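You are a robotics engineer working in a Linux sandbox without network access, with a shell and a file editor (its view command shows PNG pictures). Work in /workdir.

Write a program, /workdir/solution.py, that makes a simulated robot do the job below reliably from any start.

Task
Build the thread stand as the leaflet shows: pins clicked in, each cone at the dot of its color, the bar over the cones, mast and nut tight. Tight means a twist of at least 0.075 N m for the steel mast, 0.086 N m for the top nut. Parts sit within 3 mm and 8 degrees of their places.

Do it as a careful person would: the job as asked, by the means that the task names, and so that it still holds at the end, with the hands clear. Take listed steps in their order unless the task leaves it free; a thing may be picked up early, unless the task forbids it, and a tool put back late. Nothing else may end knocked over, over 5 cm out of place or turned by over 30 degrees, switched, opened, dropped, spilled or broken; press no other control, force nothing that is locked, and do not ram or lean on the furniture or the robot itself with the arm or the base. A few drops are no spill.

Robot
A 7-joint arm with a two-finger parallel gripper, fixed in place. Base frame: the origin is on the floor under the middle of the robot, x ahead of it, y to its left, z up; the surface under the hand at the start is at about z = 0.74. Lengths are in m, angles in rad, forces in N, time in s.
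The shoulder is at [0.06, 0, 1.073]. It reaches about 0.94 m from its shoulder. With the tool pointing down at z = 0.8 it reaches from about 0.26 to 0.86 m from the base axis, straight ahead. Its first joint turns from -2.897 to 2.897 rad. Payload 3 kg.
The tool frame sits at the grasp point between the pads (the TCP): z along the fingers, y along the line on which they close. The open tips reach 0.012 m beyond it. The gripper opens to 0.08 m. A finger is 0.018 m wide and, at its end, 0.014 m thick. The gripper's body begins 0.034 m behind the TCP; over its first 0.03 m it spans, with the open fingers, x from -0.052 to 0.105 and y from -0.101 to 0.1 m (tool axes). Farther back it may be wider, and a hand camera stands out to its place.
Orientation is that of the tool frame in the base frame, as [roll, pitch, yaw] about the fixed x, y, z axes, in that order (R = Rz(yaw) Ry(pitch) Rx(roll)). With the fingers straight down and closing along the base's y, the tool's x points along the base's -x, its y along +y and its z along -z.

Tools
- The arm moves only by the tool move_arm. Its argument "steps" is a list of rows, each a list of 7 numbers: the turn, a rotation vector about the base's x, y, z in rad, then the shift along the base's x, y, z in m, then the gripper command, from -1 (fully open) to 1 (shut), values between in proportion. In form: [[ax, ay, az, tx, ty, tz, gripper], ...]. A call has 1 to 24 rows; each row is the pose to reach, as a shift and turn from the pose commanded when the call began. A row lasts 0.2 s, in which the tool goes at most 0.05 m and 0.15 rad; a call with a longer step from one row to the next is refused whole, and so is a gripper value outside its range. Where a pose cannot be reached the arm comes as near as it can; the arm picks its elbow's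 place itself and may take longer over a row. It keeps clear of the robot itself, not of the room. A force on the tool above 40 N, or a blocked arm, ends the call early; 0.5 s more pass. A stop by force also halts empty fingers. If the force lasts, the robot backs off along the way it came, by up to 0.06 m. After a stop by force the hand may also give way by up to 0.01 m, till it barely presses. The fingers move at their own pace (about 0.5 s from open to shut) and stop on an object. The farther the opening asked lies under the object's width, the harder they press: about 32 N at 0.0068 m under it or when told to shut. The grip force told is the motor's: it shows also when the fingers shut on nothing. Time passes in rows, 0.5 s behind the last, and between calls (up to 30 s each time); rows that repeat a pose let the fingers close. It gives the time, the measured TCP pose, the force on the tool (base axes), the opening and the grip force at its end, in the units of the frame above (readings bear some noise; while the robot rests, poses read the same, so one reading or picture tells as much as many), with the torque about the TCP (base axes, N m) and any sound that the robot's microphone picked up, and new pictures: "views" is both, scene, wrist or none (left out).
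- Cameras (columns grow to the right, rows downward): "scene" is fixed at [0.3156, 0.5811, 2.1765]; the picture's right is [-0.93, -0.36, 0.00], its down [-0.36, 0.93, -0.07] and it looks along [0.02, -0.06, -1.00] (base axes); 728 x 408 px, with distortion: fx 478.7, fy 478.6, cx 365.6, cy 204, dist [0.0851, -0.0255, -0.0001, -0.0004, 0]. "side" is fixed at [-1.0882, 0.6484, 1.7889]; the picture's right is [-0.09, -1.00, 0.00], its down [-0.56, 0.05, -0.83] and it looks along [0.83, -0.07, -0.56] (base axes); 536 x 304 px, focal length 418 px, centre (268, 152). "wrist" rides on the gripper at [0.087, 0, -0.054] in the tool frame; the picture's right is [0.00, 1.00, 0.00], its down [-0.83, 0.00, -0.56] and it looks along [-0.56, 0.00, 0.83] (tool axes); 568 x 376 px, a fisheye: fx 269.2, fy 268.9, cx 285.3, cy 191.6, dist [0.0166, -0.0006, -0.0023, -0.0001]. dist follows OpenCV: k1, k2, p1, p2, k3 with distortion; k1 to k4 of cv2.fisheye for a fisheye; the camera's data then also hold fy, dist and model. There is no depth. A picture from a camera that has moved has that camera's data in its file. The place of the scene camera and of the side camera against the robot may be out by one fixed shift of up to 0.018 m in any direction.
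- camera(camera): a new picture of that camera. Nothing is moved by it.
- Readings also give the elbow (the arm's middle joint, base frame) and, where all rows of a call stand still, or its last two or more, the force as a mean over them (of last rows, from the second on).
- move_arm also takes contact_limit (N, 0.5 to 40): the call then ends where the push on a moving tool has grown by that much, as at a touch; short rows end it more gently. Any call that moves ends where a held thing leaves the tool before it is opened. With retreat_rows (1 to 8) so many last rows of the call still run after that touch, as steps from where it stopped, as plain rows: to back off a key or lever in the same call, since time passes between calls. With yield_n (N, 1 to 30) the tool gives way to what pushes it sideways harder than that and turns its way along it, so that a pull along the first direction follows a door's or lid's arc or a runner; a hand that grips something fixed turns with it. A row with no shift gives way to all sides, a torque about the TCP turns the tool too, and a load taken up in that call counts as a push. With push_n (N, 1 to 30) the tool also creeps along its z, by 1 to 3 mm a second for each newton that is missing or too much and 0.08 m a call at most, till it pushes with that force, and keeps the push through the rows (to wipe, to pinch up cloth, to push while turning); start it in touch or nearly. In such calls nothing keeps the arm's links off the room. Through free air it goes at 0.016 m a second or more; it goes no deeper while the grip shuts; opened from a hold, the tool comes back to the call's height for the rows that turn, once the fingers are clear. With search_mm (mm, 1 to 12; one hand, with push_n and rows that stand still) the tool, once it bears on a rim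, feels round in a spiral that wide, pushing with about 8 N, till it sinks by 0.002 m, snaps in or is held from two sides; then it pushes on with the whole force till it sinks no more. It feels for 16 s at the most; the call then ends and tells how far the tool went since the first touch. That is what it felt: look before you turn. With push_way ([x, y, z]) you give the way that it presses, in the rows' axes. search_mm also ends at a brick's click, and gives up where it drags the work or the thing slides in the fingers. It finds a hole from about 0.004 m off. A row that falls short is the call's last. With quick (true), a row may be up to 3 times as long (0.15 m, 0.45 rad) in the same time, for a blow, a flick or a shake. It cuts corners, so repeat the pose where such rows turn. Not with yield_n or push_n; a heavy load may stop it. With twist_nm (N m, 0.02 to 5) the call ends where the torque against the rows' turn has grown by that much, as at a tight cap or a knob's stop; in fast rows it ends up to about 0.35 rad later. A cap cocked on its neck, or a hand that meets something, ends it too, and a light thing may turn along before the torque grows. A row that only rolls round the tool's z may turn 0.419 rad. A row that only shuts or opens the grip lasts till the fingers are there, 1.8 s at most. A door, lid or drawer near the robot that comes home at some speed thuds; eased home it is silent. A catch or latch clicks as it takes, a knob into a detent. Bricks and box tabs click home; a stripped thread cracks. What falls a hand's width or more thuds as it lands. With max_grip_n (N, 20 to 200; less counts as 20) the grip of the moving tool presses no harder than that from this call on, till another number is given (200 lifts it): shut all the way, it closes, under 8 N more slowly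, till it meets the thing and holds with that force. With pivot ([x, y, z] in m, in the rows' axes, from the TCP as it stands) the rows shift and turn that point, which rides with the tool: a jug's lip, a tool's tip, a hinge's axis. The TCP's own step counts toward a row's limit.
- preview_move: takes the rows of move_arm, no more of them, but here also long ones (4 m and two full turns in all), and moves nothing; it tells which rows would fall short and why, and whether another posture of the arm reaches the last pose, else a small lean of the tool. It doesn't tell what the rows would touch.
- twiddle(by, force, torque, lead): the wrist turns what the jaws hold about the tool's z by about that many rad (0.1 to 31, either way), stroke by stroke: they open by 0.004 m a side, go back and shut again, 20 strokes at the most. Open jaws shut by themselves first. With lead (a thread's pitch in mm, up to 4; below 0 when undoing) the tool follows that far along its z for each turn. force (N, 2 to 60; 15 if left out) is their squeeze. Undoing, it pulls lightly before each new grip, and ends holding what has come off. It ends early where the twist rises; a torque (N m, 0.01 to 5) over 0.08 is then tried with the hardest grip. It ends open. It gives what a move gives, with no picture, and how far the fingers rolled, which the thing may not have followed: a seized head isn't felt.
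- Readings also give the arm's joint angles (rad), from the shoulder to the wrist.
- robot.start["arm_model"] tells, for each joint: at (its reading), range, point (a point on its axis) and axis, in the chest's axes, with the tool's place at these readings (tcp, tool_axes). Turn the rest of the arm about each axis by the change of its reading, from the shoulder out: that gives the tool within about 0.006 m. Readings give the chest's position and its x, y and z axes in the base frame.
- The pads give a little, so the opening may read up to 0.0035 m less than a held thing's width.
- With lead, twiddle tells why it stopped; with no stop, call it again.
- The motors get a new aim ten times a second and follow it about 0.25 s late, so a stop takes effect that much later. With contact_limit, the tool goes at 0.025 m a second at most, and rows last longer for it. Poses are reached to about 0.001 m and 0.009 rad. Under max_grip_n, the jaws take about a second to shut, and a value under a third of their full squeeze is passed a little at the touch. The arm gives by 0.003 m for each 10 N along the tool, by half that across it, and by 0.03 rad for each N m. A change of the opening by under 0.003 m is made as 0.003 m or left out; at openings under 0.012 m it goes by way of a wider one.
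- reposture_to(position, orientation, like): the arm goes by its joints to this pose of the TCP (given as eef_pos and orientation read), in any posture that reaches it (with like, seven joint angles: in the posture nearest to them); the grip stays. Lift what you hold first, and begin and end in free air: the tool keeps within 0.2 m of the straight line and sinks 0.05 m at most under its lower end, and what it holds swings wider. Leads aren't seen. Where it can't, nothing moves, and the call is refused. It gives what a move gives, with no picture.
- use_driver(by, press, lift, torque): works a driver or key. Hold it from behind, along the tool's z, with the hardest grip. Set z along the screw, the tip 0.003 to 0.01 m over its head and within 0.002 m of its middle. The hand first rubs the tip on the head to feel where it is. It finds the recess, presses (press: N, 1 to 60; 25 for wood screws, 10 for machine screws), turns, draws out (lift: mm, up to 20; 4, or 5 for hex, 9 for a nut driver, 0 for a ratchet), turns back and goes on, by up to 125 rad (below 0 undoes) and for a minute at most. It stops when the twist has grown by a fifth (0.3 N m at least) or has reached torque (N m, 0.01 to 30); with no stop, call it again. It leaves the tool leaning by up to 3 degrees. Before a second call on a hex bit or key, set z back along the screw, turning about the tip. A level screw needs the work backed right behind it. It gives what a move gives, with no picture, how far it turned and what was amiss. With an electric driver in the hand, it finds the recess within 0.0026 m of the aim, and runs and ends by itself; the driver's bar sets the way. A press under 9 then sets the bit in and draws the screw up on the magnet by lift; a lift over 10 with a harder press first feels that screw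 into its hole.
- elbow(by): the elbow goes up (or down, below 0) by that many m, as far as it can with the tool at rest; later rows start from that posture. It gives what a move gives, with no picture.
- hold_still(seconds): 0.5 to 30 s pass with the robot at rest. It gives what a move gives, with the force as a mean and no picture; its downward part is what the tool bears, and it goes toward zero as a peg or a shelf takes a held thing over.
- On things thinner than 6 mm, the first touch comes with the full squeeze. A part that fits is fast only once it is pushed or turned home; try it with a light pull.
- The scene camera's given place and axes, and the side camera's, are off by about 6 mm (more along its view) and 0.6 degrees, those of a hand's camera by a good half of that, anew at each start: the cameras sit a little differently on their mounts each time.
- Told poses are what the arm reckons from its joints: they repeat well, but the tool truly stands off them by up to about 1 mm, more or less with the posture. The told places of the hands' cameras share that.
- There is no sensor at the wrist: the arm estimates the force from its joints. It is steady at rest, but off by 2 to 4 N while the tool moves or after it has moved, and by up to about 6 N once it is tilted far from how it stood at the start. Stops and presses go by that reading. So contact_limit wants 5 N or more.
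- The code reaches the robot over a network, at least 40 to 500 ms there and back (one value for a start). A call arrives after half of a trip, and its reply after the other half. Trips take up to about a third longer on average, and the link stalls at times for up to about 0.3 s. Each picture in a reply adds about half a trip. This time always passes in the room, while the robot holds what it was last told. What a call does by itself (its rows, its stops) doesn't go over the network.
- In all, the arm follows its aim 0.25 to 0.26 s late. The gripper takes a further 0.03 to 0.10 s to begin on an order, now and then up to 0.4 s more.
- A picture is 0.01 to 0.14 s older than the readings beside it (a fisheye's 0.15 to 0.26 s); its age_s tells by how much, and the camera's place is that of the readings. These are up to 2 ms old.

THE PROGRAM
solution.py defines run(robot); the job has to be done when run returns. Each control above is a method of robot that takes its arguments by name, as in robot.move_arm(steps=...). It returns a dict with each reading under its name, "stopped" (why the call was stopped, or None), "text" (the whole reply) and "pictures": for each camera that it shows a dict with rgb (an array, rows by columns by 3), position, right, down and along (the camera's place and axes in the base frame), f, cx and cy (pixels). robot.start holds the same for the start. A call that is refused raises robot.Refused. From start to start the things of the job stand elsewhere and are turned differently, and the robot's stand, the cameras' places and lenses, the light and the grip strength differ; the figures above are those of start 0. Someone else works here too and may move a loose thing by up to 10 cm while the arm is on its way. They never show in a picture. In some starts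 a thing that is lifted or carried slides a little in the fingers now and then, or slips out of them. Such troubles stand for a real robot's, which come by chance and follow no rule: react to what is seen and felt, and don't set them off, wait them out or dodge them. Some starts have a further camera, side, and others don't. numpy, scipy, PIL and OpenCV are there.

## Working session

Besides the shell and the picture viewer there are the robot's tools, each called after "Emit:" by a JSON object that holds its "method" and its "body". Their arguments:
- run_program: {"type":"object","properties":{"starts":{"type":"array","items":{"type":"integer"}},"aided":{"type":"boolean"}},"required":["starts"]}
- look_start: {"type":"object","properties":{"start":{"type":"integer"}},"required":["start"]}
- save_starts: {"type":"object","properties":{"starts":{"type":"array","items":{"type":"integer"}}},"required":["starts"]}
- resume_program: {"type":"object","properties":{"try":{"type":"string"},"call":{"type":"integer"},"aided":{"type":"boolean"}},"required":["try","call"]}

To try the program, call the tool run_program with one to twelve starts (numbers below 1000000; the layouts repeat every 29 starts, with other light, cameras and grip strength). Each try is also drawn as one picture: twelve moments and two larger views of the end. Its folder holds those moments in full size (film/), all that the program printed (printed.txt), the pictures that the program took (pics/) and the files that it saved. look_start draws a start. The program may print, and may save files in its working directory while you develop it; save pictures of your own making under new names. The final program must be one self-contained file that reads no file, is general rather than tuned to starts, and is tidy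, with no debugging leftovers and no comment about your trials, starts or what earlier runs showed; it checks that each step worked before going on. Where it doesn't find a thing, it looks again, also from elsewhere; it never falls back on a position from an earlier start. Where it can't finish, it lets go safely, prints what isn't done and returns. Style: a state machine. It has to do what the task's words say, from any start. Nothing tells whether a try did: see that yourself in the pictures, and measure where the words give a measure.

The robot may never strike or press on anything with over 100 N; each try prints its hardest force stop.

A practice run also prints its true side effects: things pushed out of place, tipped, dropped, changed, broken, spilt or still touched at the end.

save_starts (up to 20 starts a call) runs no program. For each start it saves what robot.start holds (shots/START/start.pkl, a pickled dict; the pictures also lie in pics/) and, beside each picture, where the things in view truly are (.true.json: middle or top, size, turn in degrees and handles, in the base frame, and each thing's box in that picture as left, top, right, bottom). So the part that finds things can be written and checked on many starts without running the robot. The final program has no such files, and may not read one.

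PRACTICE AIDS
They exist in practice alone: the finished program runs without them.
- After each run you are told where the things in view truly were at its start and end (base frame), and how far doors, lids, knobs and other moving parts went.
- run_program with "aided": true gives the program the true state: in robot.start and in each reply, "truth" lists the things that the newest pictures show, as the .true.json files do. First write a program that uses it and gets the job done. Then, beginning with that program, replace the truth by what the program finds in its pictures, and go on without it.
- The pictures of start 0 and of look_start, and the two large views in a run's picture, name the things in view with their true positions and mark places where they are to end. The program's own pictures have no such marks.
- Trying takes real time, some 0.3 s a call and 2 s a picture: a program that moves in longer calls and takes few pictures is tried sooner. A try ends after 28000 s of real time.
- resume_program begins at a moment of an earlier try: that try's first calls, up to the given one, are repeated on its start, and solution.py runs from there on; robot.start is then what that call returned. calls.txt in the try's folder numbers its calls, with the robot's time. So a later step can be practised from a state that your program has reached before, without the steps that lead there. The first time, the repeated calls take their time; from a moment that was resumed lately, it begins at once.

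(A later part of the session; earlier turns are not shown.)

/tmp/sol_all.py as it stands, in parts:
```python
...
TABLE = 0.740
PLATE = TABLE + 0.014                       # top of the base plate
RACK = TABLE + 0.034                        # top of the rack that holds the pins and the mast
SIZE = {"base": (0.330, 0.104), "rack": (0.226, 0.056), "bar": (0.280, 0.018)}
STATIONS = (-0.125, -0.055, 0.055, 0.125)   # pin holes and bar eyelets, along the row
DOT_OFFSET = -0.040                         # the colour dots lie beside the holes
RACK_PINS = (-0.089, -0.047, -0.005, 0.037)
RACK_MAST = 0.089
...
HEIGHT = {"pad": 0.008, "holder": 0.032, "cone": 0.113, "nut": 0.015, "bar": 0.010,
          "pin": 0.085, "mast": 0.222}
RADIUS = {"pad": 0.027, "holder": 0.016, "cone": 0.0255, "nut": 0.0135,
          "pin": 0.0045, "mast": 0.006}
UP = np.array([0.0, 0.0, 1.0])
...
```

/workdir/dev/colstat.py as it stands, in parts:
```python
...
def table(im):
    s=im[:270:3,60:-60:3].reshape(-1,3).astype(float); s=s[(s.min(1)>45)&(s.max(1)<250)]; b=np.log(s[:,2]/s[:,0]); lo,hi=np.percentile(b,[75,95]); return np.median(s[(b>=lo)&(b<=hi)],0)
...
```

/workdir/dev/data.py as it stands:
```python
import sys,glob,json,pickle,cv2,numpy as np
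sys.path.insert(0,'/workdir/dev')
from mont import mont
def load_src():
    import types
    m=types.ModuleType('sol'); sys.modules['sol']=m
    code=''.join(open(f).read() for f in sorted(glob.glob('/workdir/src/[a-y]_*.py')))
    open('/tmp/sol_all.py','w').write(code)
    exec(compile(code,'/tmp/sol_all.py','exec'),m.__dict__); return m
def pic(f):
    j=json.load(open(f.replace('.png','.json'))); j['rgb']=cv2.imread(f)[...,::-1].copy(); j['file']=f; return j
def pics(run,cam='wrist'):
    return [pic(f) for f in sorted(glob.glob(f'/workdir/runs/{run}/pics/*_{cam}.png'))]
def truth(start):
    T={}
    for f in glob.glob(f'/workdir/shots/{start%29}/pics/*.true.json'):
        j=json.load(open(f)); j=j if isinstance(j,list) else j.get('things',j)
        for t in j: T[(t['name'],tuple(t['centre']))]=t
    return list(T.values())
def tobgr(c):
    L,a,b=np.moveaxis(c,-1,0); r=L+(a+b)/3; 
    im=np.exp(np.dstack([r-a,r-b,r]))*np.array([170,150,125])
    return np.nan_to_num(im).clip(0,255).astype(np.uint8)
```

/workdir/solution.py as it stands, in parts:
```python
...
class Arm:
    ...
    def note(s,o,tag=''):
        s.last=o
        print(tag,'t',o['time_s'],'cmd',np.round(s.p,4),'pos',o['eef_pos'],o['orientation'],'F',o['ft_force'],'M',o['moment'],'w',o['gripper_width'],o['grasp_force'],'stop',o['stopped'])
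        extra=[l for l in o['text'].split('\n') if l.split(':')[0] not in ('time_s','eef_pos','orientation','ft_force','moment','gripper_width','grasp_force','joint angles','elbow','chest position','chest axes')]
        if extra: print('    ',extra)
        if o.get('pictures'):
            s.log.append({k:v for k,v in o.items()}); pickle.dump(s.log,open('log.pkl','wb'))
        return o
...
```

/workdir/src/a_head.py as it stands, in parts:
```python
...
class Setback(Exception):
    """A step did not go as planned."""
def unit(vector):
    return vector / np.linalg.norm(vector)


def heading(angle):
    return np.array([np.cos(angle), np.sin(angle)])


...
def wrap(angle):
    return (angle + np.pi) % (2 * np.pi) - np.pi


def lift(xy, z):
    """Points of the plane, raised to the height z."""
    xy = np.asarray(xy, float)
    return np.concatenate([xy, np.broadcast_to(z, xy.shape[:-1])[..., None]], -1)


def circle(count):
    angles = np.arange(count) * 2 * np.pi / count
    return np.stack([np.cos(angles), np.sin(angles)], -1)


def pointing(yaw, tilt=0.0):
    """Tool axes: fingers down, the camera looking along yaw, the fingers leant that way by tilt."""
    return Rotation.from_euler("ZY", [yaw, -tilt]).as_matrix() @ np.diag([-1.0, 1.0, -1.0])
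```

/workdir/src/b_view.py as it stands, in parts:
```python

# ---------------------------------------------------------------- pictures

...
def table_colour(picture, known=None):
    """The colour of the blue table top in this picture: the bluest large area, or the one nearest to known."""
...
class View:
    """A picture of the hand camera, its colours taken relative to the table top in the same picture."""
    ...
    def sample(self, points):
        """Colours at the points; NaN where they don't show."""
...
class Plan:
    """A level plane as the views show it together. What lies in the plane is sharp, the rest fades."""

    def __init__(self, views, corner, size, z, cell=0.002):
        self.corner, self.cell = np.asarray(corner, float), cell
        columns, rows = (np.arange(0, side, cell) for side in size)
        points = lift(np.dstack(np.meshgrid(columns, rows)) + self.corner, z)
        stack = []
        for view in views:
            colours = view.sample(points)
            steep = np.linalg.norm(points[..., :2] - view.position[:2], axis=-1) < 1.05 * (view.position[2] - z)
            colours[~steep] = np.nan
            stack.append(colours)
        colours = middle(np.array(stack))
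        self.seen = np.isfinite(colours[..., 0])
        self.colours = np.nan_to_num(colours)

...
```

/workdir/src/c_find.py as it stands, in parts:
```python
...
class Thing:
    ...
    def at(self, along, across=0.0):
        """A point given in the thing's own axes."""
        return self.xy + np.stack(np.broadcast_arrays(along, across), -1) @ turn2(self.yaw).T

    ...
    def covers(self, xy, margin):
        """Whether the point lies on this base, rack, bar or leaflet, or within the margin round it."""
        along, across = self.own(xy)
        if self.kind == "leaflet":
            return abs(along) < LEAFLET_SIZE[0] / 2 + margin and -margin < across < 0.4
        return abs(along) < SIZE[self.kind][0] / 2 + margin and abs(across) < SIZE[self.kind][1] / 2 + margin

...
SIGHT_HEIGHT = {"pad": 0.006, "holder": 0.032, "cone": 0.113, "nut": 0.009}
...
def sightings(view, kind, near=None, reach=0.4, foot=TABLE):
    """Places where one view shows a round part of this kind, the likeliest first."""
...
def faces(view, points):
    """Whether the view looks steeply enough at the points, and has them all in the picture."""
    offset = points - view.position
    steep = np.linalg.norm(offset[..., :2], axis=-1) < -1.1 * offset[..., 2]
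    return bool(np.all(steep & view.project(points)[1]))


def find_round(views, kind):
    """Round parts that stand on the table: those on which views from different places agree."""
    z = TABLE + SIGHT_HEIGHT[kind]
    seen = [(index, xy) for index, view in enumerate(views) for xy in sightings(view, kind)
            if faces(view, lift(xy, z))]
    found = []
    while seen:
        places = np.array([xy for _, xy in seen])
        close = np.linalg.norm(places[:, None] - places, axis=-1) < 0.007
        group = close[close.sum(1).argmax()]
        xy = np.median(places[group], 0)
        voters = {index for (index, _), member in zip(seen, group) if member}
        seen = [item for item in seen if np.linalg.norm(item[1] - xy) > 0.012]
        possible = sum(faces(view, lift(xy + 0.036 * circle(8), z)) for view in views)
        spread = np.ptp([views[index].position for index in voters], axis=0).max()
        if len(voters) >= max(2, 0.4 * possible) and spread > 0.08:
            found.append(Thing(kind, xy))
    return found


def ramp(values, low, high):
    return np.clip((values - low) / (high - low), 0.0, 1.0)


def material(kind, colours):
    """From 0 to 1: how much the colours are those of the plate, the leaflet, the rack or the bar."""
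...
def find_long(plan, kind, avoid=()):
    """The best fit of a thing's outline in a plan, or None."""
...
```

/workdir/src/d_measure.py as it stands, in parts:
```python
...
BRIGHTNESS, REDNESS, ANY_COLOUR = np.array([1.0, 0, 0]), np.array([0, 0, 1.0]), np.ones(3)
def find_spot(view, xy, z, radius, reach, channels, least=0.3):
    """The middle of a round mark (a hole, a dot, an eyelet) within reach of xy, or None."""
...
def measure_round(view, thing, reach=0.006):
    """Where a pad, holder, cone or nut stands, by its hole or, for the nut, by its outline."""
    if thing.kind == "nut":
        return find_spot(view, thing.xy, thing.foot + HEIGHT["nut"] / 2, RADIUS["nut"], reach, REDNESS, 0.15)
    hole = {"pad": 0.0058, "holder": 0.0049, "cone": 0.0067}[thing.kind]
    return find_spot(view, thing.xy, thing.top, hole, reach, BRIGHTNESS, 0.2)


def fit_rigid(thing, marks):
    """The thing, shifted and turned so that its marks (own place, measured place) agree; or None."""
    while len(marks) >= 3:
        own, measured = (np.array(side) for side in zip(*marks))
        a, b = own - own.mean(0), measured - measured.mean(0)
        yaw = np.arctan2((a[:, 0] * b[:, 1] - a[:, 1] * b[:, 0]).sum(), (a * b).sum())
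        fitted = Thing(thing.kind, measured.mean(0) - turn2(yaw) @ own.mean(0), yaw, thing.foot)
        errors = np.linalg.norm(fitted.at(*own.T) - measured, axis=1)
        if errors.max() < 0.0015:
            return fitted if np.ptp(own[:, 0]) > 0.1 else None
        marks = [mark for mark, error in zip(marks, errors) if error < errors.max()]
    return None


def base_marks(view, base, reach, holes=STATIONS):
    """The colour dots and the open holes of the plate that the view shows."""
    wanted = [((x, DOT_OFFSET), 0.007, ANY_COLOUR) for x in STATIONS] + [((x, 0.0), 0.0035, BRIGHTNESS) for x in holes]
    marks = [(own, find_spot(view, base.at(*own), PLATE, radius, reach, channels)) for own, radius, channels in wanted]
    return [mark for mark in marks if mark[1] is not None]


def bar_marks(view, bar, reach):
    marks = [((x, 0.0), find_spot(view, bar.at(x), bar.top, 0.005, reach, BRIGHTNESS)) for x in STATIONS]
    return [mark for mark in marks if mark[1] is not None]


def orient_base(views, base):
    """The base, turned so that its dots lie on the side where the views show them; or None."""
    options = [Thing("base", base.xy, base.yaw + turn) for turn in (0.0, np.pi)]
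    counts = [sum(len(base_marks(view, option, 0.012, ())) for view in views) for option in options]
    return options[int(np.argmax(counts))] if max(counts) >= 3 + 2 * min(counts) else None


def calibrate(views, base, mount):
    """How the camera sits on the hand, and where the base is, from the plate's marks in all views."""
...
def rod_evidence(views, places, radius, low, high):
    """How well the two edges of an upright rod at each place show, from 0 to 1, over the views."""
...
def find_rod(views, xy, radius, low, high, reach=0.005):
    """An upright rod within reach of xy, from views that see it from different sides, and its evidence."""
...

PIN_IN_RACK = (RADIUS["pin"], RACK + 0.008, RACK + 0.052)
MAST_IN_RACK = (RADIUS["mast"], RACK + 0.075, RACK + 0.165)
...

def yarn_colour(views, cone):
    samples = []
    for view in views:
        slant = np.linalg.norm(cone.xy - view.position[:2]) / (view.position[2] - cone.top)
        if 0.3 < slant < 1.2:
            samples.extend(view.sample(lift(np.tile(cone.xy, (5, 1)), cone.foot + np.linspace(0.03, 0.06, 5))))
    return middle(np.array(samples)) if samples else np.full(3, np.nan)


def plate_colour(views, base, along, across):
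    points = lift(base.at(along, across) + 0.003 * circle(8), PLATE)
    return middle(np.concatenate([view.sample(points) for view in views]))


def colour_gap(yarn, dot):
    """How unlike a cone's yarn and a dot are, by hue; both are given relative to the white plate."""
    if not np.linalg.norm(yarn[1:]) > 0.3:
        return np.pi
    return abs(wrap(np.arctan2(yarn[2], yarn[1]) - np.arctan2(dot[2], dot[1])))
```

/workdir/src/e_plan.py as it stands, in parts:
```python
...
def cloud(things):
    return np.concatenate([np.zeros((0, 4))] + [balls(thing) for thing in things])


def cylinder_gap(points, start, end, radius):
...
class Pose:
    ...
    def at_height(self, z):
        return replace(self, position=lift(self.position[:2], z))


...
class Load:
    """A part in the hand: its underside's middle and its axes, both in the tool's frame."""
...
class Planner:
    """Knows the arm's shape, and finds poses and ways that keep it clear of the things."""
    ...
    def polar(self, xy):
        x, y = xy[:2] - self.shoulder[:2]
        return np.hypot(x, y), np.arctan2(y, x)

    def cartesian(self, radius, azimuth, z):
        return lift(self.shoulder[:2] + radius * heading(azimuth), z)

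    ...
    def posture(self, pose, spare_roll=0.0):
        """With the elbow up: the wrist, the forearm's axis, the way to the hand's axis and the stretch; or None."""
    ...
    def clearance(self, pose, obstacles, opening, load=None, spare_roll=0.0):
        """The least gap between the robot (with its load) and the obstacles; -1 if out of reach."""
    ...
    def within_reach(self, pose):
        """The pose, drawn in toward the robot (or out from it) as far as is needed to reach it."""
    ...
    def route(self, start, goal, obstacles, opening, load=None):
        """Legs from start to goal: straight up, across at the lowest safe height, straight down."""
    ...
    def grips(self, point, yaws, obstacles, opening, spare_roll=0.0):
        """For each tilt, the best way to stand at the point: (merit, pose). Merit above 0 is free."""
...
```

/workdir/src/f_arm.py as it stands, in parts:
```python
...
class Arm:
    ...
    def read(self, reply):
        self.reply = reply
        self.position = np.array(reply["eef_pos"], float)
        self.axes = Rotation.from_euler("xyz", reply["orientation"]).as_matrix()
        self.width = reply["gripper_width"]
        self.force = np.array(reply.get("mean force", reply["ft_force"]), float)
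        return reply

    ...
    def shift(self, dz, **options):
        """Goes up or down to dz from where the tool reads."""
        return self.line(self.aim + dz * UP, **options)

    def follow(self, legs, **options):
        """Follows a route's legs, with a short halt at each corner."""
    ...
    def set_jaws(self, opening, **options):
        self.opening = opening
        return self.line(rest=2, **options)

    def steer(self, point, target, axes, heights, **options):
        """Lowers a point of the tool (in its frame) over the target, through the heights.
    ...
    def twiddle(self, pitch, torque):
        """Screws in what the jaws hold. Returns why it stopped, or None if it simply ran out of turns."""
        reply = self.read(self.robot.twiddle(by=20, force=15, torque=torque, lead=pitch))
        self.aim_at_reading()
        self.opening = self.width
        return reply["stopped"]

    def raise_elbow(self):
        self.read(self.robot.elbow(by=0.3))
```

```bash
cd /workdir && cat > src/g_build.py <<'E'

# ---------------------------------------------------------------- the job

class State(Enum):
    EXPLORE = auto()
    SURVEY = auto()
    CHOOSE = auto()
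    INSPECT = auto()
    PICK = auto()
    CARRY = auto()
    FIT = auto()
    TIGHTEN = auto()
    VERIFY = auto()
    RECOVER = auto()
    FINISH = auto()
    END = auto()


@dataclass
class Job:
    """One part on its way to its place along the row."""
    thing: Thing
    station: float
    pick: Pose
    place: Pose


class Builder:
    SURVEY_HEIGHT, LOOK_HEIGHT = 1.12, 1.05
    MOST_SETBACKS = 12

    def __init__(self, robot):
        self.arm = Arm(robot)
        self.planner = Planner(robot.start)
        self.table = table_colour(robot.start["pictures"]["wrist"])
        self.mount = np.zeros(6)
        self.lookouts, self.views = [], []
        self.base = self.rack = self.leaflet = self.dots = None
        self.loose = []             # parts that are still to be taken, and the spare cones
        self.fitted = []            # (kind, station) of what is on the base
        self.job = self.load = None
        self.setbacks = 0

    def run(self):
        state = State.EXPLORE
        while state is not State.END:
            try:
                state = getattr(self, state.name.lower())()
            except Setback as setback:
                print(f"{state.name.lower()}: {setback}")
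                self.setbacks += 1
                state = State.END if state is State.FINISH else State.RECOVER
        left = [f"{len(self.open_places(kind))} x {kind}" for kind in ORDER if self.open_places(kind)]
        print("Not done: " + ", ".join(left) if left else "The stand is built.")

    # ---- what is where

    def open_places(self, kind):
        return sorted((x for x in PLACES[kind] if (kind, x) not in self.fitted), key=abs)

    def seated(self, kind, station):
        return Thing(kind, self.base.at(station), self.base.yaw, HANDLING[kind].seat)

    def things(self, but=None, but_station=None):
        fixed = [thing for thing in (self.base, self.rack, self.leaflet) if thing]
        return (fixed + [thing for thing in self.loose if thing is not but]
                + [self.seated(kind, x) for kind, x in self.fitted if x != but_station])

    # ---- going and looking

    def travel(self, goal, **options):
        legs = self.planner.route(self.arm.pose, goal, cloud(self.things()), self.arm.opening, self.load)
        self.arm.follow(legs, **options)

    def view(self):
        return View(self.arm.reply["pictures"]["wrist"], self.mount, self.table)

    def look_from(self, pose):
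        self.travel(pose, views="wrist")
        return self.view()

    def viewpoint(self, point, grip, z, slant=0.45, aside=0.0):
        """A pose at height z, turned like the grip, whose camera has the point well in view."""
        axes = grip.axes
        camera = axes @ [0.087, 0.0, -0.054]
        back = (z + camera[2] - point[2]) * np.tan(slant + grip.tilt)
        xy = point[:2] - back * heading(grip.yaw) - camera[:2] + aside * axes[:2, 1]
        obstacles = cloud(self.things())
        for height in np.arange(z, 1.25, 0.02):
            pose = self.planner.within_reach(replace(grip, position=lift(xy, height)))
            if pose and self.planner.clearance(pose, obstacles, self.arm.opening, self.load) > 0.012:
                return pose
        raise Setback("no free place to look from")

    def hidden(self, view, point, thing):
        """Whether something that the map holds stands between the camera and a point of the thing."""
        others = cloud([other for other in self.things(but=thing) if other is not thing])
        others = others[others[:, 2] > point[2] + 0.005]
        return len(others) > 0 and (cylinder_gap(others[:, :3], point, view.position, 0.02) - others[:, 3]).min() < 0

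    def gone(self, view, thing):
        """Whether the view shows that the thing is no longer where the map has it."""
        if thing.kind in SIGHT_HEIGHT:
            rim = lift(thing.xy + 0.03 * circle(8), thing.top)
            return (faces(view, rim) and not self.hidden(view, lift(thing.xy, thing.top), thing)
                    and measure_round(view, thing) is None and not sightings(view, thing.kind, thing.xy, 0.008))
        if thing.kind in ("bar", "rack"):
            length, width = np.array(SIZE[thing.kind]) / 2 - 0.007
            corners = lift(thing.at(length * np.array([1, 1, -1, -1]), width * np.array([1, -1, -1, 1])), thing.top)
            if thing.kind == "bar":
                corners = lift(thing.at(np.array([-0.135, -0.09, 0.09, 0.135])), thing.top)
            shown = [corner for corner in corners if faces(view, corner) and not self.hidden(view, corner, thing)]
            return bool(shown) and bool((material(thing.kind, view.sample(np.array(shown))) < 0.1).sum() >= 2)
        return False

    def track_base(self, view):
        """Brings the base's place up to date from the marks in the view. False if they aren't there."""
        marks = base_marks(view, self.base, 0.005, self.open_places("pin"))
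        fitted = fit_rigid(self.base, marks)
        shifts = np.array([xy - self.base.at(*own) for own, xy in marks]).reshape(-1, 2)
        DBG('  base', len(marks), None if not fitted else ((fitted.xy - self.base.xy) * 1e3, np.degrees(wrap(fitted.yaw - self.base.yaw))), (shifts * 1e3).round(1).tolist() if not fitted else '')
        if fitted:
            self.base = fitted
        elif len(marks) and np.abs(shifts).max() < 0.0025:
            self.base.xy = self.base.xy + np.median(shifts, 0)
        else:
            return False
        return True

    def find_base(self, views):
        base = find_long(Plan(views, PLATE), "base")
        base = base and orient_base(views, base)
        if not base:
            raise Setback("the base is not to be seen")
        return base

    def measure_base(self, views, base):
        for reach in (0.012, 0.004):
            marks = [mark for view in views for mark in base_marks(view, base, reach, self.open_places("pin"))]
            base = fit_rigid(base, marks)
            if not base:
                raise Setback("the marks on the base are not to be seen")
        return base

    # ---- the states

    def explore(self):
        """Follows the table to both its ends, finds the base and calibrates the camera on it."""
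        def lookout(radius, azimuth, tilt):
            return Pose(self.planner.cartesian(radius, azimuth, self.SURVEY_HEIGHT), azimuth, tilt)

        def has_table(view, azimuth):
            line = np.array([self.planner.cartesian(radius, azimuth, TABLE) for radius in np.arange(0.4, 0.85, 0.01)])
            return (np.abs(view.sample(line)[:, 1:]).max(1) < 0.12).sum() >= 8

        self.arm.line(lift(self.arm.position[:2], self.SURVEY_HEIGHT))
        step, first = 0.33, self.planner.polar(self.arm.position)[1]
        inner = {0: self.look_from(lookout(0.46, first, -0.15))}
        for way in (1, -1):
            index = 0
            while abs(index) < 8 and has_table(inner[index], first + step * (index + way)):
                index += way
                inner[index] = self.look_from(lookout(0.46, first + step * index, -0.15))
        self.table = np.median([table_colour(view.picture) for view in inner.values()], 0)
        low, high = first + step * min(inner), first + step * max(inner)
        outer = [lookout(0.73, azimuth, 0.0) for azimuth in np.linspace(low, high, int((high - low) / 0.25) + 2)]
        self.lookouts = [lookout(0.46, first + step * index, -0.15) for index in sorted(inner, reverse=True)] + outer
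        views = [View(view.picture, self.mount, self.table) for view in inner.values()]
        views += [self.look_from(pose) for pose in outer]

        base = self.find_base(views)
        centre, azimuth = lift(base.xy, PLATE), self.planner.polar(base.xy)[1]
        for turn, tilt, slant in ((-1.5, 0.0, 0.3), (0.0, 0.0, 0.3), (1.5, 0.0, 0.3), (1.5, -0.35, 0.6), (3.0, 0.0, 0.3)):
            views.append(self.look_from(self.viewpoint(centre, Pose(centre, azimuth + turn, tilt), 1.04, slant)))
        calibration = calibrate(views, base, self.mount)
        if not calibration:
            raise Setback("the camera could not be calibrated on the base")
        self.mount, self.base = calibration
        white = plate_colour(views, self.base, 0.09, 0.03)
        self.dots = {x: plate_colour(views, self.base, x, DOT_OFFSET) - white for x in STATIONS}
        self.white, self.views = white, views
        DBG('mount', self.mount[:3] * 1e3, np.degrees(self.mount[3:]), 'views', len(views), 'az', np.degrees([low, high]))
        return State.SURVEY

    def survey(self):
        """Maps everything on the table."""
        views, self.views = self.views, []
        if not views:
            views = [self.look_from(pose) for pose in self.lookouts]
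            self.base = self.measure_base(views, self.find_base(views))
        self.leaflet = find_long(Plan(views, TABLE), "leaflet", [self.base])
        self.rack = find_long(Plan(views, TABLE + HEIGHT["rack"] / 2), "rack")
        bar = find_long(Plan(views, TABLE + HEIGHT["bar"]), "bar", [self.base]) if self.open_places("bar") else None
        self.loose = [bar] if bar else []
        if self.rack and self.open_places("pin"):
            self.rack, rods = find_rods(views, self.rack, bool(self.open_places("mast")))
            self.loose += rods
        large = [thing for thing in (self.base, self.rack, self.leaflet, bar) if thing]
        for kind in ("cone", "pad", "holder", "nut"):
            for thing in find_round(views, kind):
                crowded = any(np.linalg.norm(thing.xy - other.xy) < RADIUS[other.kind] + 0.008
                              for other in self.loose if other.kind in SIGHT_HEIGHT)
                if not crowded and not any(other.covers(thing.xy, 0.004) for other in large):
                    self.loose.append(thing)
        for thing in self.loose:
            if thing.kind == "cone":
                thing.colour = yarn_colour(views, thing) - self.white
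        DBG('survey', *[f"{t.kind[:4]}({t.xy[0]:.3f},{t.xy[1]:.3f}" + (f",{np.degrees(t.yaw):.0f})" if t.yaw else ")") for t in self.things()[:3] + self.loose])
        return State.CHOOSE

    def candidates(self, kind, station):
        things = [thing for thing in self.loose if thing.kind == kind]
        if kind != "cone" or not things:
            return things
        best = min(things, key=lambda cone: colour_gap(cone.colour, self.dots[station]))
        return [best] if colour_gap(best.colour, self.dots[station]) < 0.3 else []

    def pick_grips(self, thing):
        handling = HANDLING[thing.kind]
        yaws = thing.yaw + (np.array([0, np.pi]) if thing.kind == "bar" else np.radians(np.arange(0, 360, 10)))
        return self.planner.grips(lift(thing.xy, thing.foot + handling.hold_at), yaws,
                                  cloud(self.things(but=thing)), handling.opening)

    def place_grips(self, kind, station):
        handling = HANDLING[kind]
        yaws = self.base.yaw + (np.array([0, np.pi]) if kind == "bar" else np.radians(np.arange(0, 360, 10)))
        return self.planner.grips(lift(self.base.at(station), handling.release + handling.hold_at), yaws,
                                  cloud(self.things(but_station=station)), handling.opening,
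                                  spare_roll=1.6 if kind in THREAD_PITCH else 0.0)

    def choose(self):
        """Settles which part goes where next, and how the hand stands at both ends."""
        kind = next((kind for kind in ORDER if self.open_places(kind)), None)
        if kind is None:
            return State.FINISH
        stations = self.open_places(kind)
        places = {x: self.place_grips(kind, x) for x in stations}
        picks = {thing: self.pick_grips(thing) for thing in {t for x in stations for t in self.candidates(kind, x)}}
        if not picks:
            raise Setback(f"no {kind} is to be seen")
        lean_cost = 2.0 if kind in THREAD_PITCH else 0.3
        jobs = {}
        for x in stations:
            for thing in self.candidates(kind, x):
                options = [(a * b / (1 + lean_cost * abs(pick.tilt)), Job(thing, x, pick, place))
                           for (a, pick), (b, place) in zip(picks[thing], places[x]) if pick and place]
                if options:
                    jobs[thing, x] = max(options, key=lambda option: option[0])
        if not jobs:
            raise Setback(f"the hand has no room to take a {kind} to its place")
        pairings = itertools.permutations([*picks, *[None] * (len(stations) - len(picks))], len(stations))
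        best = max(([jobs[pair] for pair in zip(pairing, stations) if pair in jobs] for pairing in pairings),
                   key=lambda chosen: sum(10 + np.log(merit) for merit, _ in chosen))
        merit, self.job = next((option for option in best if option[0] > 0.25), max(best, key=lambda option: option[0]))
        j = self.job; az = self.planner.polar
        DBG(f'== {kind} {j.station} from {j.thing.xy.round(3)} r {az(j.thing.xy)[0]:.2f} tilt {np.degrees(j.pick.tilt):.0f} merit {merit:.2f} rel {np.degrees(wrap(j.pick.yaw - az(j.thing.xy)[1])):.0f} -> {np.degrees(wrap(j.place.yaw - az(j.place.position)[1])):.0f}')
        return State.INSPECT

    def inspect(self):
        """Looks whether the part and what stands round it are still there, and measures its place."""
        thing, grip = self.job.thing, self.job.pick
        self.arm.opening = HANDLING[thing.kind].opening
        point = lift(thing.xy, thing.top)
        if thing.kind in ROD_IN_RACK:
            point = lift(thing.xy, np.mean(ROD_IN_RACK[thing.kind][1:]))
            views = [self.look_from(self.viewpoint(point, grip, self.LOOK_HEIGHT, 0.35, aside)) for aside in (0.09, -0.09)]
        else:
            views = [self.look_from(self.viewpoint(point, grip, self.LOOK_HEIGHT, 0.3))]
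        for other in self.things():
            if other.foot == TABLE and self.gone(views[-1], other):
                raise Setback(f"a {other.kind} is no longer where it was {other.xy.round(3)}")
        self.arm.raise_elbow()
        before = thing.xy
        if thing.kind in ROD_IN_RACK:
            xy, evidence = find_rod(views, thing.xy, *ROD_IN_RACK[thing.kind])
            DBG('  rod', round(evidence, 2))
            xy = xy if evidence > 0.35 else None
        elif thing.kind == "bar":
            bar = fit_rigid(thing, bar_marks(views[0], thing, 0.008))
            xy = bar and bar.xy
            if bar:
                self.job.pick = replace(grip, yaw=grip.yaw + wrap(bar.yaw - thing.yaw))
                thing.yaw = bar.yaw
        else:
            close = self.viewpoint(point, grip, thing.top + 0.06, 0.55)
            xy = measure_round(self.look_from(close), thing)
        if xy is None:
            raise Setback(f"the {thing.kind} is no longer where it was")
        thing.xy = xy
        DBG('  seen', (xy - before) * 1e3)
        return State.PICK

    def pick(self):
        thing, handling, arm = self.job.thing, HANDLING[self.job.thing.kind], self.arm
        grip = replace(self.job.pick, position=lift(thing.xy, self.job.pick.position[2]))
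        depth = grip.position[2]
        above = max(thing.top + 0.024, depth + 0.02)
        self.loose.remove(thing)
        self.travel(self.planner.within_reach(grip.at_height(above)))
        heights = [above - 0.007, (above + depth) / 2 - 0.003, depth + 0.003, depth]
        stopped = arm.steer(np.zeros(3), thing.xy, grip.axes, heights, contact_limit=7)
        DBG('  at', (arm.position - grip.position) * 1e3, SWIVEL(self))
        if stopped and arm.position[2] > depth + 0.002:
            raise Setback(f"the fingers met something on the way to the {thing.kind}")
        arm.set_jaws(handling.squeeze, views="wrist")
        DBG('  grip', arm.width, arm.reply['grasp_force'], PIC())
        if abs(arm.width - handling.width) > 0.004:
            raise Setback(f"the jaws did not get hold of the {thing.kind}")
        up = unit(arm.axes[2] * [1, 0, 1])
        level = arm.axes.T @ lift(thing.xy - arm.position[:2], 0.0) * [1, 0, 1]
        self.load = Load(thing.kind, level - up * (arm.position[2] - thing.foot),
                         np.column_stack([np.cross([0, 1, 0], up), [0, 1, 0], up]))
        if arm.shift(0.036, step=0.006, contact_limit=20):
            raise Setback(f"the {thing.kind} did not come up")
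        return State.CARRY

    def upright(self, yaw):
        """The pose's turn at which the load hangs upright."""
        up = self.load.axes[:, 2]
        return yaw, np.arctan2(-up[0], -up[2])

    def carry(self):
        """Takes the part over its place and looks where the base is now."""
        job, handling = self.job, HANDLING[self.load.kind]
        grip = Pose(job.place.position, *self.upright(job.place.yaw))
        low = handling.entry + handling.hold_at + 0.03
        point = lift(self.base.at(job.station), PLATE)
        aside = 0.07 * np.sign(grip.axes[:2, 1] @ heading(self.base.yaw - np.pi / 2)) if self.load.kind == "bar" else 0.0
        if not self.track_base(self.look_from(self.viewpoint(point, grip, max(low, 1.02), 0.3, aside))):
            raise Setback("the base is no longer where it was")
        DBG('  arrive', PIC(), self.arm.width)
        self.arm.raise_elbow()
        over = self.planner.within_reach(replace(grip, position=lift(self.base.at(job.station), low)))
        self.track_base(self.look_from(over))
        return State.FIT

    @property
    def foot(self):
        """Where the underside of the load is."""
        return self.arm.position + self.arm.axes @ self.load.foot

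    def lower(self, z):
        """Lowers the load's underside to z, or till it bears on something."""
        return self.arm.shift(z - self.foot[2], step=0.003, rest=1, contact_limit=6)

    def press(self, force, rows, **options):
        return self.arm.line(rest=rows, push_n=force, push_way=[0, 0, -1], **options)

    def fit(self):
        kind, arm = self.load.kind, self.arm
        handling, target = HANDLING[kind], self.base.at(self.job.station)
        axes = pointing(*self.upright(self.job.place.yaw))
        heights = handling.entry + np.array([0.020, 0.013, 0.008, 0.005, 0.0025])
        arm.steer(self.load.foot, target, axes, heights, contact_limit=7)
        DBG('  over', (self.foot - lift(target, handling.entry)) * 1e3, SWIVEL(self))
        goal = handling.release - (0.003 if handling.release == handling.seat else 0.0)
        stopped = self.lower(goal)
        DBG('  lowered', (self.foot - lift(target, handling.release)) * 1e3, bool(stopped))
        if stopped and self.foot[2] > handling.entry - 0.0012:
            self.press(8, 3, search_mm=4)
            DBG('  search', (self.foot - lift(target, handling.release)) * 1e3, arm.reply['stopped'])
            if self.foot[2] > handling.release + 0.002:
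                self.lower(goal)
        if kind == "pin":
            self.click_in()
        elif self.foot[2] > handling.release + (0.008 if kind in THREAD_PITCH else 0.003):
            raise Setback(f"the {kind} did not go down to its place")
        if kind in THREAD_PITCH:
            return State.TIGHTEN
        self.let_go()
        return State.VERIFY

    def click_in(self):
        arm, seat = self.arm, HANDLING["pin"].seat
        for force in (25, 30):
            self.press(force, 7)
            heard = arm.reply.get("heard")
            DBG('  press', force, heard, arm.force, (self.foot[2] - seat) * 1e3)
            if heard:
                break
        arm.line(rest=2)
        resting, z = arm.force[2], arm.position[2]
        arm.shift(0.002, rest=3)
        pull, rise = resting - arm.force[2], arm.position[2] - z
        DBG('  pull', pull, rise * 1e3, resting)
        arm.shift(-0.002)
        if not heard and (self.foot[2] > seat + 0.0015 or pull < 2.0):
            raise Setback("the pin did not click in")

    def let_go(self):
        self.arm.set_jaws(HANDLING[self.load.kind].opening)
        self.load = None

    def tighten(self):
        """Starts the thread with a quarter turn, then screws the part down until it is tight."""
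        kind, arm, handling = self.load.kind, self.arm, HANDLING[self.load.kind]
        quarter = Rotation.from_euler("z", -np.pi / 2).as_matrix()
        arm.line(axes=quarter @ arm.aim_axes, push_n=5, push_way=[0, 0, -1])
        DBG('  quarter', (self.foot[2] - handling.seat) * 1e3, arm.reply['stopped'])
        drop = arm.position[2] - self.foot[2]
        if abs(self.job.pick.tilt) > 0.01:
            self.let_go()
            arm.line(axes=pointing(arm.pose.yaw), rest=1)
            arm.steer(np.zeros(3), self.base.xy, pointing(arm.pose.yaw), [arm.position[2]] * 2)
        self.load = None
        for _ in range(5):
            stopped = arm.twiddle(THREAD_PITCH[kind], TIGHT)
            DBG('  twiddle', (arm.position[2] - drop - handling.seat) * 1e3, arm.reply.get('fingers rolled'), arm.reply.get('heard'), stopped)
            if stopped:
                break
        arm.set_jaws(handling.opening)
        if not stopped or arm.position[2] - drop > handling.seat + 0.0025:
            raise Setback(f"the {kind} did not come tight")
        return State.VERIFY

    def verify(self):
        """Looks whether the part sits where it should."""
        kind, station = self.job.thing.kind, self.job.station
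        self.fitted.append((kind, station))
        grip = replace(self.arm.pose, tilt=min(self.arm.pose.tilt, 0.0))
        view = self.look_from(self.viewpoint(lift(self.base.at(station), PLATE), grip, self.LOOK_HEIGHT, 0.35))
        self.track_base(view)
        part = self.seated(kind, station)
        if kind == "cone":
            xy = measure_round(view, part)
            DBG('  verify', None if xy is None else (xy - part.xy) * 1e3)
        if kind == "pad":
            xy = find_spot(view, part.xy, part.foot + 0.004, RADIUS["pad"], 0.008, REDNESS)
            DBG('  verify', None if xy is None else (xy - part.xy) * 1e3)
        if kind in ("bar", "nut"):
            bar = self.seated("bar", 0.0)
            bar = fit_rigid(bar, bar_marks(view, bar, 0.012))
            DBG('  verify', bar and ((bar.xy - part.xy) * 1e3, np.degrees(wrap(bar.yaw - self.base.yaw))))
        DBG('  done', PIC(), self.arm.reply['time_s'])
        return State.CHOOSE

    def recover(self):
        if self.load or self.setbacks > 3 or not self.dots:
            return State.FINISH
        self.arm.shift(0.03)
        self.arm.set_jaws(0.06)
        return State.SURVEY

    def finish(self):
        """Takes the hand clear of the table."""
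        if self.load:
            self.look_from(self.planner.within_reach(self.arm.pose.at_height(self.SURVEY_HEIGHT)))
        azimuth = self.planner.polar(self.arm.position)[1]
        self.travel(Pose(self.planner.cartesian(0.42, azimuth, self.SURVEY_HEIGHT), azimuth), views="both")
        return State.END


def run(robot):
    Builder(robot).run()
E
cat > src/z_debug.py <<'E'


_N = [0]
np.set_printoptions(precision=2, suppress=True, linewidth=200)
def DBG(*a): print(*[round(float(x), 4) if isinstance(x, (float, np.floating)) else x for x in a])
def PIC(): return f'#{_N[0]}'
def SWIVEL(b):
    q = b.arm.reply['joint angles']; pose = b.arm.pose; po = b.planner.posture(pose)
    if po is None: return 'unreach'
    line = unit(po[0] - b.planner.shoulder); e = np.array(b.arm.reply['elbow']) - b.planner.shoulder
    up = unit(UP - line * line[2]); return 'swivel %.0f' % np.degrees(np.arctan2(e @ np.cross(up, line), e @ up))
class _Counting:
    def __init__(s, r): s.r = r; s.start = r.start; s.Refused = getattr(r, 'Refused', Exception)
    def __getattr__(s, n):
        f = getattr(s.r, n)
        def g(**k):
            _N[0] += 1
            o = f(**k)
            if o.get('heard') and o['heard'] != 'snap' or o.get('stopped') and 'contact_limit' not in k and 'push_n' not in k and n == 'move_arm': print('   !!', _N[0], n, o.get('heard'), o.get('stopped'))
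            return o
        return g
def run(robot):
    Builder(_Counting(robot)).run()
E
python3 - <<'E'
s=open('/workdir/src/b_view.py').read()
s=s.replace('''    def __init__(self, views, corner, size, z, cell=0.002):
        self.corner, self.cell = np.asarray(corner, float), cell
        columns, rows = (np.arange(0, side, cell) for side in size)
''','''    def __init__(self, views, z, cell=0.002):
        cameras = np.array([view.position[:2] for view in views])
        self.corner, self.cell = cameras.min(0) - 0.35, cell
        columns, rows = (np.arange(0, side, cell) for side in np.ptp(cameras, axis=0) + 0.7)
''')
open('/workdir/src/b_view.py','w').write(s)
s=open('/workdir/src/d_measure.py').read()
i=s.index('PIN_IN_RACK ='); j=s.index('def yarn_colour')
s=s[:i]+'''# A rod's radius, and the heights between which it shows best
ROD_IN_RACK = {"pin": (RADIUS["pin"], RACK + 0.008, RACK + 0.052),
               "mast": (RADIUS["mast"], RACK + 0.075, RACK + 0.165)}


def find_rods(views, rack, has_mast):
    """The rack, placed more closely by the rods that stand in it, and those rods."""
    cell, half_length, half_width = 0.001, 0.12, 0.035
    along, across = np.meshgrid(np.arange(-half_length, half_length, cell), np.arange(-half_width, half_width, cell))
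    places = rack.at(along, across).reshape(-1, 2)
    views = [view for view in views if faces(view, lift(rack.xy, RACK))]
    slots = [("pin", x) for x in RACK_PINS] + [("mast", RACK_MAST)] * has_mast
    maps = {kind: rod_evidence(views, places, *ROD_IN_RACK[kind]).reshape(along.shape) for kind in ROD_IN_RACK}
    shifts, turns = np.arange(-0.016, 0.0161, cell), np.radians(np.arange(-8, 8.1, 0.5))
    dx, dy, turn = np.meshgrid(shifts, shifts, np.r_[turns, turns + np.pi])
    score = -np.hypot(dx, dy)
    for kind, x in slots:
        column = np.round((dx + x * np.cos(turn) + half_length) / cell).astype(int)
        row = np.round((dy + x * np.sin(turn) + half_width) / cell).astype(int)
        score += maps[kind][row, column] ** 2
    best = np.unravel_index(score.argmax(), score.shape)
    rack = Thing("rack", rack.at(dx[best], dy[best]), rack.yaw + turn[best])
    rods = []
    for kind, x in slots:
        xy, evidence = find_rod(views, rack.at(x), *ROD_IN_RACK[kind], reach=0.003)
        if evidence > 0.4:
            rods.append(Thing(kind, xy, rack.yaw, TABLE + 0.006))
    return rack, rods


'''+s[j:]
open('/workdir/src/d_measure.py','w').write(s)
s=open('/workdir/src/c_find.py').read()
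i=s.index('def find_round'); j=s.index('def ramp')
fr=s[i:j]; s=s[:i]+s[j:]
open('/workdir/src/c_find.py','w').write(s)
fr=fr.replace('''        if len(voters) >= max(2, 0.4 * possible) and spread > 0.08:
            found.append(Thing(kind, xy))
''','''        if len(voters) >= max(2, 0.4 * possible) and spread > 0.08:
            measured = [measure_round(views[index], Thing(kind, xy)) for index in voters]
            measured = np.array([place for place in measured if place is not None]).reshape(-1, 2)
            if len(measured) >= 2 and np.sort(np.linalg.norm(measured - np.median(measured, 0), axis=1))[1] < 0.002:
                found.append(Thing(kind, np.median(measured, 0)))
''')
s=open('/workdir/src/d_measure.py').read()
s=s.replace('def fit_rigid',fr+'def fit_rigid')
open('/workdir/src/d_measure.py','w').write(s)
E
cat > dev/build.sh <<'E'
#!/bin/bash
cd /workdir; cat src/[a-z]_*.py > solution.py; python3 -c "import ast;ast.parse(open('solution.py').read())" && wc -l solution.py
E
chmod +x dev/build.sh; sed -i "s#\[a-y\]_#[a-z]_#" dev/data.py; dev/build.sh
cat > /tmp/a.py <<'E'
import sys,time; sys.path.insert(0,'dev')
from data import *
S=load_src()
# table colour from start pictures vs truth position of bare table
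out=[]
for i in range(40):
    s=pickle.load(open(f'shots/{i}/start.pkl','rb')); p=s['pictures']['wrist']; t=S.table_colour(p); v=S.View(p,np.zeros(6),t)
    out.append(round(float((np.abs(v.colours[:255,:,1:]).max(-1)<0.06).mean()),2))
print(out)
class R: pass
for st in (1,7,9,18,28):
    r=R(); r.start=pickle.load(open(f'shots/{st}/start.pkl','rb')); B=S.Builder(r)
    V=[S.View(p,B.mount,B.table) for p in pics(f'011_start{st}')]
    b=B.find_base(V); m2,_=S.calibrate(V[:-1],b,np.zeros(6)); B.mount,B.base=S.calibrate(V,b,np.zeros(6)); print((m2-B.mount)*1e3)
    B.white=S.plate_colour(V,B.base,0.09,0.03); B.dots={x:S.plate_colour(V,B.base,x,-0.04)-B.white for x in S.STATIONS}; B.views=V
    t0=time.time(); B.survey(); t1=time.time()
    try:
        while B.choose()==S.State.INSPECT:
            j=B.job; B.loose.remove(j.thing); B.fitted.append((j.thing.kind,j.station))
    except S.Setback as e: print('SETBACK',e)
    print(t1-t0,time.time()-t1)
E
python3 /tmp/a.py 2>&1 | cut -c1-400 | head -60
```

```text
1347 solution.py
[0.42, 0.61, 0.33, 0.35, 0.45, 0.39, 0.56, 0.64, 0.35, 0.49, 0.19, 0.42, 0.38, 0.4, 0.44, 0.59, 0.3, 0.45, 0.38, 0.37, 0.64, 0.36, 0.47, 0.33, 0.46, 0.27, 0.59, 0.34, 0.32, 0.5, 0.55, 0.28, 0.45, 0.39, 0.35, 0.44, 0.39, 0.4, 0.43, 0.34]
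[ 0.32 -0.21 -0.25  0.69  0.78  0.27]
survey base(0.570,0.273,311) rack(0.417,0.580,119) leaf(0.716,0.486,320) bar(0.380,0.182,138) pin(0.459,0.502,119) pin(0.439,0.539,119) pin(0.419,0.576,119) pin(0.399,0.613,119) mast(0.374,0.658,119) cone(0.573,0.094) cone(0.651,0.036) pad(0.381,0.273) pad(0.336,0.462) pad(0.256,0.413) pad(0.137,0.569) hold(0.502,0.177) hold(0.571,0.432) hold(0.679,0.366) hold(0.858,0.263) nut(0.536,0.015)
== mast 0.0 from [0.37 0.66] r 0.73 tilt 0 merit 1.00 rel 24 -> 23
== pin -0.055 from [0.42 0.58] r 0.68 tilt -8 merit 0.69 rel 30 -> 58
== pin 0.055 from [0.46 0.5 ] r 0.64 tilt -30 merit 0.70 rel -113 -> -11
== pin -0.125 from [0.4  0.61] r 0.70 tilt 0 merit 0.97 rel 17 -> 41
== pin 0.125 from [0.44 0.54] r 0.66 tilt -25 merit 0.85 rel 24 -> -5
== pad -0.055 from [0.38 0.27] r 0.42 tilt -8 merit 0.74 rel 10 -> 58
== pad 0.055 from [0.14 0.57] r 0.57 tilt 4 merit 0.53 rel 48 -> 69
== pad -0.125 from [0.34 0.46] r 0.54 tilt -4 merit 0.92 rel 1 -> 51
== pad 0.125 from [0.26 0.41] r 0.46 tilt -25 merit 0.78 rel 25 -> -15
== holder -0.055 from [0.68 0.37] r 0.72 tilt -8 merit 0.62 rel 9 -> 58
== holder 0.055 from [0.5  0.18] r 0.48 tilt 4 merit 0.43 rel 158 -> 69
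== holder -0.125 from [0.57 0.43] r 0.67 tilt 0 merit 0.89 rel -30 -> 51
== holder 0.125 from [0.86 0.26] r 0.84 tilt -35 merit 0.52 rel -138 -> -15
== cone -0.055 from [0.65 0.04] r 0.59 tilt -16 merit 0.79 rel 17 -> 48
== cone 0.055 from [0.57 0.09] r 0.52 tilt -16 merit 0.78 rel 20 -> -21
SETBACK no cone is to be seen
9.269405603408813 43.513428688049316
[-0.12  0.07 -0.01 -0.16 -0.28 -0.05]
survey base(0.573,0.222,223) rack(0.437,0.534,150) leaf(0.789,0.327,318) bar(0.393,0.107,142) pin(0.514,0.490,150) pin(0.478,0.511,150) pin(0.442,0.531,150) pin(0.405,0.552,150) mast(0.360,0.579,150) cone(0.726,0.183) cone(0.565,0.034) cone(0.667,-0.025) cone(0.856,0.008) cone(0.715,-0.134) pad(0.328,0.480) pad(0.348,0.366) pad(0.185,0.479) pad(0.335,0.707) hold(0.489,0.311) hold(0.582,0.364) hold
== mast 0.0 from [0.36 0.58] r 0.65 tilt 0 merit 1.00 rel 27 -> 20
== pin -0.055 from [0.41 0.55] r 0.65 tilt -30 merit 0.72 rel 92 -> 78
== pin 0.055 from [0.44 0.53] r 0.65 tilt -16 merit 0.70 rel 96 -> -108
== pin -0.125 from [0.48 0.51] r 0.66 tilt -12 merit 0.86 rel 99 -> 46
== pin 0.125 from [0.51 0.49] r 0.67 tilt -4 merit 0.94 rel 23 -> -14
== pad -0.055 from [0.33 0.48] r 0.55 tilt -30 merit 0.35 rel 129 -> 58
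== pad 0.055 from [0.18 0.48] r 0.50 tilt -12 merit 0.64 rel 25 -> -108
== pad -0.125 from [0.35 0.37] r 0.47 tilt -16 merit 0.88 rel 18 -> 26
== pad 0.125 from [0.34 0.71] r 0.76 tilt 4 merit 0.86 rel -9 -> 166
== holder -0.055 from [0.49 0.31] r 0.53 tilt -30 merit 0.37 rel 34 -> 58
== holder 0.055 from [ 0.77 -0.08] r 0.72 tilt -12 merit 0.45 rel 6 -> -108
== holder -0.125 from [0.58 0.36] r 0.64 tilt -20 merit 0.77 rel 75 -> 26
== holder 0.125 from [ 0.62 -0.11] r 0.58 tilt 4 merit 0.74 rel 41 -> 166
== cone -0.055 from [ 0.67 -0.03] r 0.61 tilt -16 merit 0.76 rel -18 -> 68
== cone 0.055 from [0.56 0.03] r 0.51 tilt -16 merit 0.75 rel 26 -> -108
== cone 0.125 from [0.73 0.18] r 0.69 tilt 8 merit 0.85 rel 95 -> 66
SETBACK no cone is to be seen
11.188819885253906 45.74450325965881
[ 0.2  -0.15 -0.09  0.46  0.52  0.1 ]
survey base(0.539,0.340,311) rack(0.358,0.590,135) leaf(0.722,0.477,310) bar(0.458,0.273,134) pin(0.420,0.527,135) pin(0.391,0.556,135) pin(0.361,0.586,135) pin(0.332,0.616,135) mast(0.294,0.652,135) cone(0.560,0.090) cone(0.632,0.046) pad(0.332,0.460) pad(0.286,0.287) pad(0.161,0.603) pad(0.231,0.734) hold(0.227,0.541) hold(0.671,0.380) hold(0.293,0.404) hold(0.743,0.194) nut(0.475,0.052)
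== mast 0.0 from [0.29 0.65] r 0.69 tilt 0 merit 1.00 rel 25 -> 26
== pin -0.055 from [0.33 0.62] r 0.67 tilt -30 merit 0.74 rel 69 -> 31
== pin 0.055 from [0.42 0.53] r 0.64 tilt 16 merit 0.73 rel 79 -> 51
== pin -0.125 from [0.36 0.59] r 0.66 tilt 0 merit 0.95 rel 72 -> 34
== pin 0.125 from [0.39 0.56] r 0.65 tilt 8 merit 0.91 rel 26 -> -22
== pad -0.055 from [0.33 0.46] r 0.53 tilt -8 merit 0.66 rel -29 -> 131
== pad 0.055 from [0.16 0.6 ] r 0.61 tilt 12 merit 0.63 rel -61 -> 51
== pad -0.125 from [0.29 0.29] r 0.37 tilt -12 merit 0.91 rel 18 -> 34
== pad 0.125 from [0.23 0.73] r 0.75 tilt 8 merit 0.82 rel -97 -> -32
== holder -0.055 from [0.29 0.4 ] r 0.47 tilt -8 merit 0.71 rel 30 -> 131
== holder 0.055 from [0.74 0.19] r 0.71 tilt 12 merit 0.65 rel 14 -> 51
== holder -0.125 from [0.67 0.38] r 0.72 tilt -16 merit 0.69 rel -52 -> 44
== holder 0.125 from [0.23 0.54] r 0.57 tilt 8 merit 0.84 rel -63 -> -32
== cone -0.055 from [0.56 0.09] r 0.51 tilt -16 merit 0.76 rel 100 -> 41
== cone 0.055 from [0.63 0.05] r 0.57 tilt -16 merit 0.78 rel 25 -> -29
SETBACK no cone is to be seen
8.800763368606567 46.39488458633423
[ 0.31  0.78  0.02 -2.04  0.66  0.18]
```

Emit:
{"method": "run_program", "body": {"starts": [0]}}

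```text
start 0: the program crashed; ended at 756 s after 271 calls; force stops 0; side effects: none; picture: runs/012_start0/film.png
truly, at the start (base frame, m): thread stand base middle [0.347, 0.417, 0.754], turned -45.0 degrees; felt pad middle [-0.074, 0.639, 0.744], turned -48.0 degrees; cone holder middle [0.05, 0.542, 0.756], turned 140.0 degrees; yellow thread cone middle [0.559, 0.147, 0.796], turned 98.0 degrees; felt pad middle [0.181, 0.844, 0.744], turned 111.0 degrees; cone holder middle [0.204, 0.412, 0.756], turned 162.0 degrees; green thread cone middle [0.536, 0.288, 0.796], turned 7.0 degrees; felt pad middle [0.383, 0.526, 0.744], turned -90.0 degrees; cone holder middle [0.526, 0.39, 0.756], turned 87.0 degrees; red thread cone middle [0.434, 0.167, 0.796], turned -24.0 degrees; felt pad middle [0.114, 0.495, 0.744], turned 24.0 degrees; cone holder middle [0.384, 0.24, 0.756], turned 45.0 degrees; blue thread cone middle [0.707, 0.393, 0.796], turned 124.0 degrees; thread guide bar middle [0.197, 0.297, 0.745], turned 128.0 degrees; spool pin middle [0.218, 0.592, 0.788], turned -60.0 degrees; spool pin middle [0.197, 0.628, 0.788], turned -60.0 degrees
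truly, at the end (base frame, m): thread stand base middle [0.348, 0.415, 0.754], turned -45.0 degrees; felt pad middle [0.436, 0.327, 0.758], turned -162.0 degrees; cone holder middle [0.05, 0.542, 0.756], turned 140.0 degrees; yellow thread cone middle [0.559, 0.147, 0.796], turned 98.0 degrees; felt pad middle [0.181, 0.844, 0.744], turned 111.0 degrees; cone holder middle [0.204, 0.412, 0.756], turned 162.0 degrees; green thread cone middle [0.536, 0.288, 0.796], turned 7.0 degrees; felt pad middle [0.26, 0.504, 0.758], turned -66.0 degrees; cone holder middle [0.526, 0.39, 0.756], turned 87.0 degrees; red thread cone middle [0.434, 0.167, 0.796], turned -24.0 degrees; felt pad middle [0.387, 0.376, 0.758], turned -80.0 degrees; cone holder middle [0.384, 0.24, 0.756], turned 45.0 degrees; blue thread cone middle [0.707, 0.393, 0.796], turned 124.0 degrees; thread guide bar middle [0.197, 0.297, 0.745], turned 128.0 degrees; spool pin middle [0.435, 0.327, 0.787], turned -48.0 degrees; spool pin middle [0.386, 0.377, 0.787], turned -175.0 degrees
 0.3], [0.3, 0.3]]
  over [ 0.27 -0.23  2.7 ] swivel 2
  lowered [-0.33  0.17 -0.1 ] False
  base 3 (array([-0.14, -0.5 ]), np.float64(-0.02208184244365385)) 
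  verify [0.62 0.37]
  done #220 597.4
choose: the hand has no room to take a pad to its place
survey base(0.347,0.416,-45) rack(0.171,0.672,120) leaf(0.387,0.632,320) bar(0.195,0.300,128) cone(0.434,0.167) cone(0.558,0.147) cone(0.643,0.220) cone(0.535,0.289) cone(0.501,0.079) cone(0.706,0.394) cone(0.369,0.305) pad(0.181,0.843) hold(0.525,0.390) hold(0.383,0.241) hold(0.204,0.412) hold(0.050,0.542) nut(0.325,0.163)
choose: the hand has no room to take a pad to its place
survey base(0.347,0.415,-45) rack(0.171,0.672,120) leaf(0.387,0.632,320) bar(0.195,0.300,128) cone(0.434,0.167) cone(0.558,0.147) cone(0.643,0.219) cone(0.535,0.289) cone(0.502,0.078) cone(0.706,0.394) cone(0.370,0.304) pad(0.180,0.843) hold(0.525,0.390) hold(0.383,0.241) hold(0.204,0.412) hold(0.050,0.542) nut(0.325,0.162)
choose: the hand has no room to take a pad to its place
Traceback (most recent call last):
  File "solution.py", line 1347, in run
    Builder(_Counting(robot)).run()
    ~~~~~~~~~~~~~~~~~~~~~~~~~~~~~^^
  File "solution.py", line 918, in run
    state = getattr(self, state.name.lower())()
  File "solution.py", line 1059, in survey
    views = [self.look_from(pose) for pose in self.lookouts]
             ~~~~~~~~~~~~~~^^^^^^
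  File "solution.py", line 949, in look_from
    self.travel(pose, views="wrist")
    ~~~~~~~~~~~^^^^^^^^^^^^^^^^^^^^^
  File "solution.py", line 943, in travel
    self.arm.follow(legs, **options)
    ~~~~~~~~~~~~~~~^^^^^^^^^^^^^^^^^
  File "solution.py", line 838, in follow
    stopped = self.run(frames + [(goal.position, goal.axes)] * 2, **options)
  File "solution.py", line 808, in run
    reply = self.read(self.robot.move_arm(steps=np.array(rows).tolist(), views=shown, **options))
                      ~~~~~~~~~~~~~~~~~~~^^^^^^^^^^^^^^^^^^^^^^^^^^^^^^^^^^^^^^^^^^^^^^^^^^^^^^^
  File "solution.py", line 1342, in g
    o = f(**k)
Refused: row 1 steps farther than a row can; nothing moved
```

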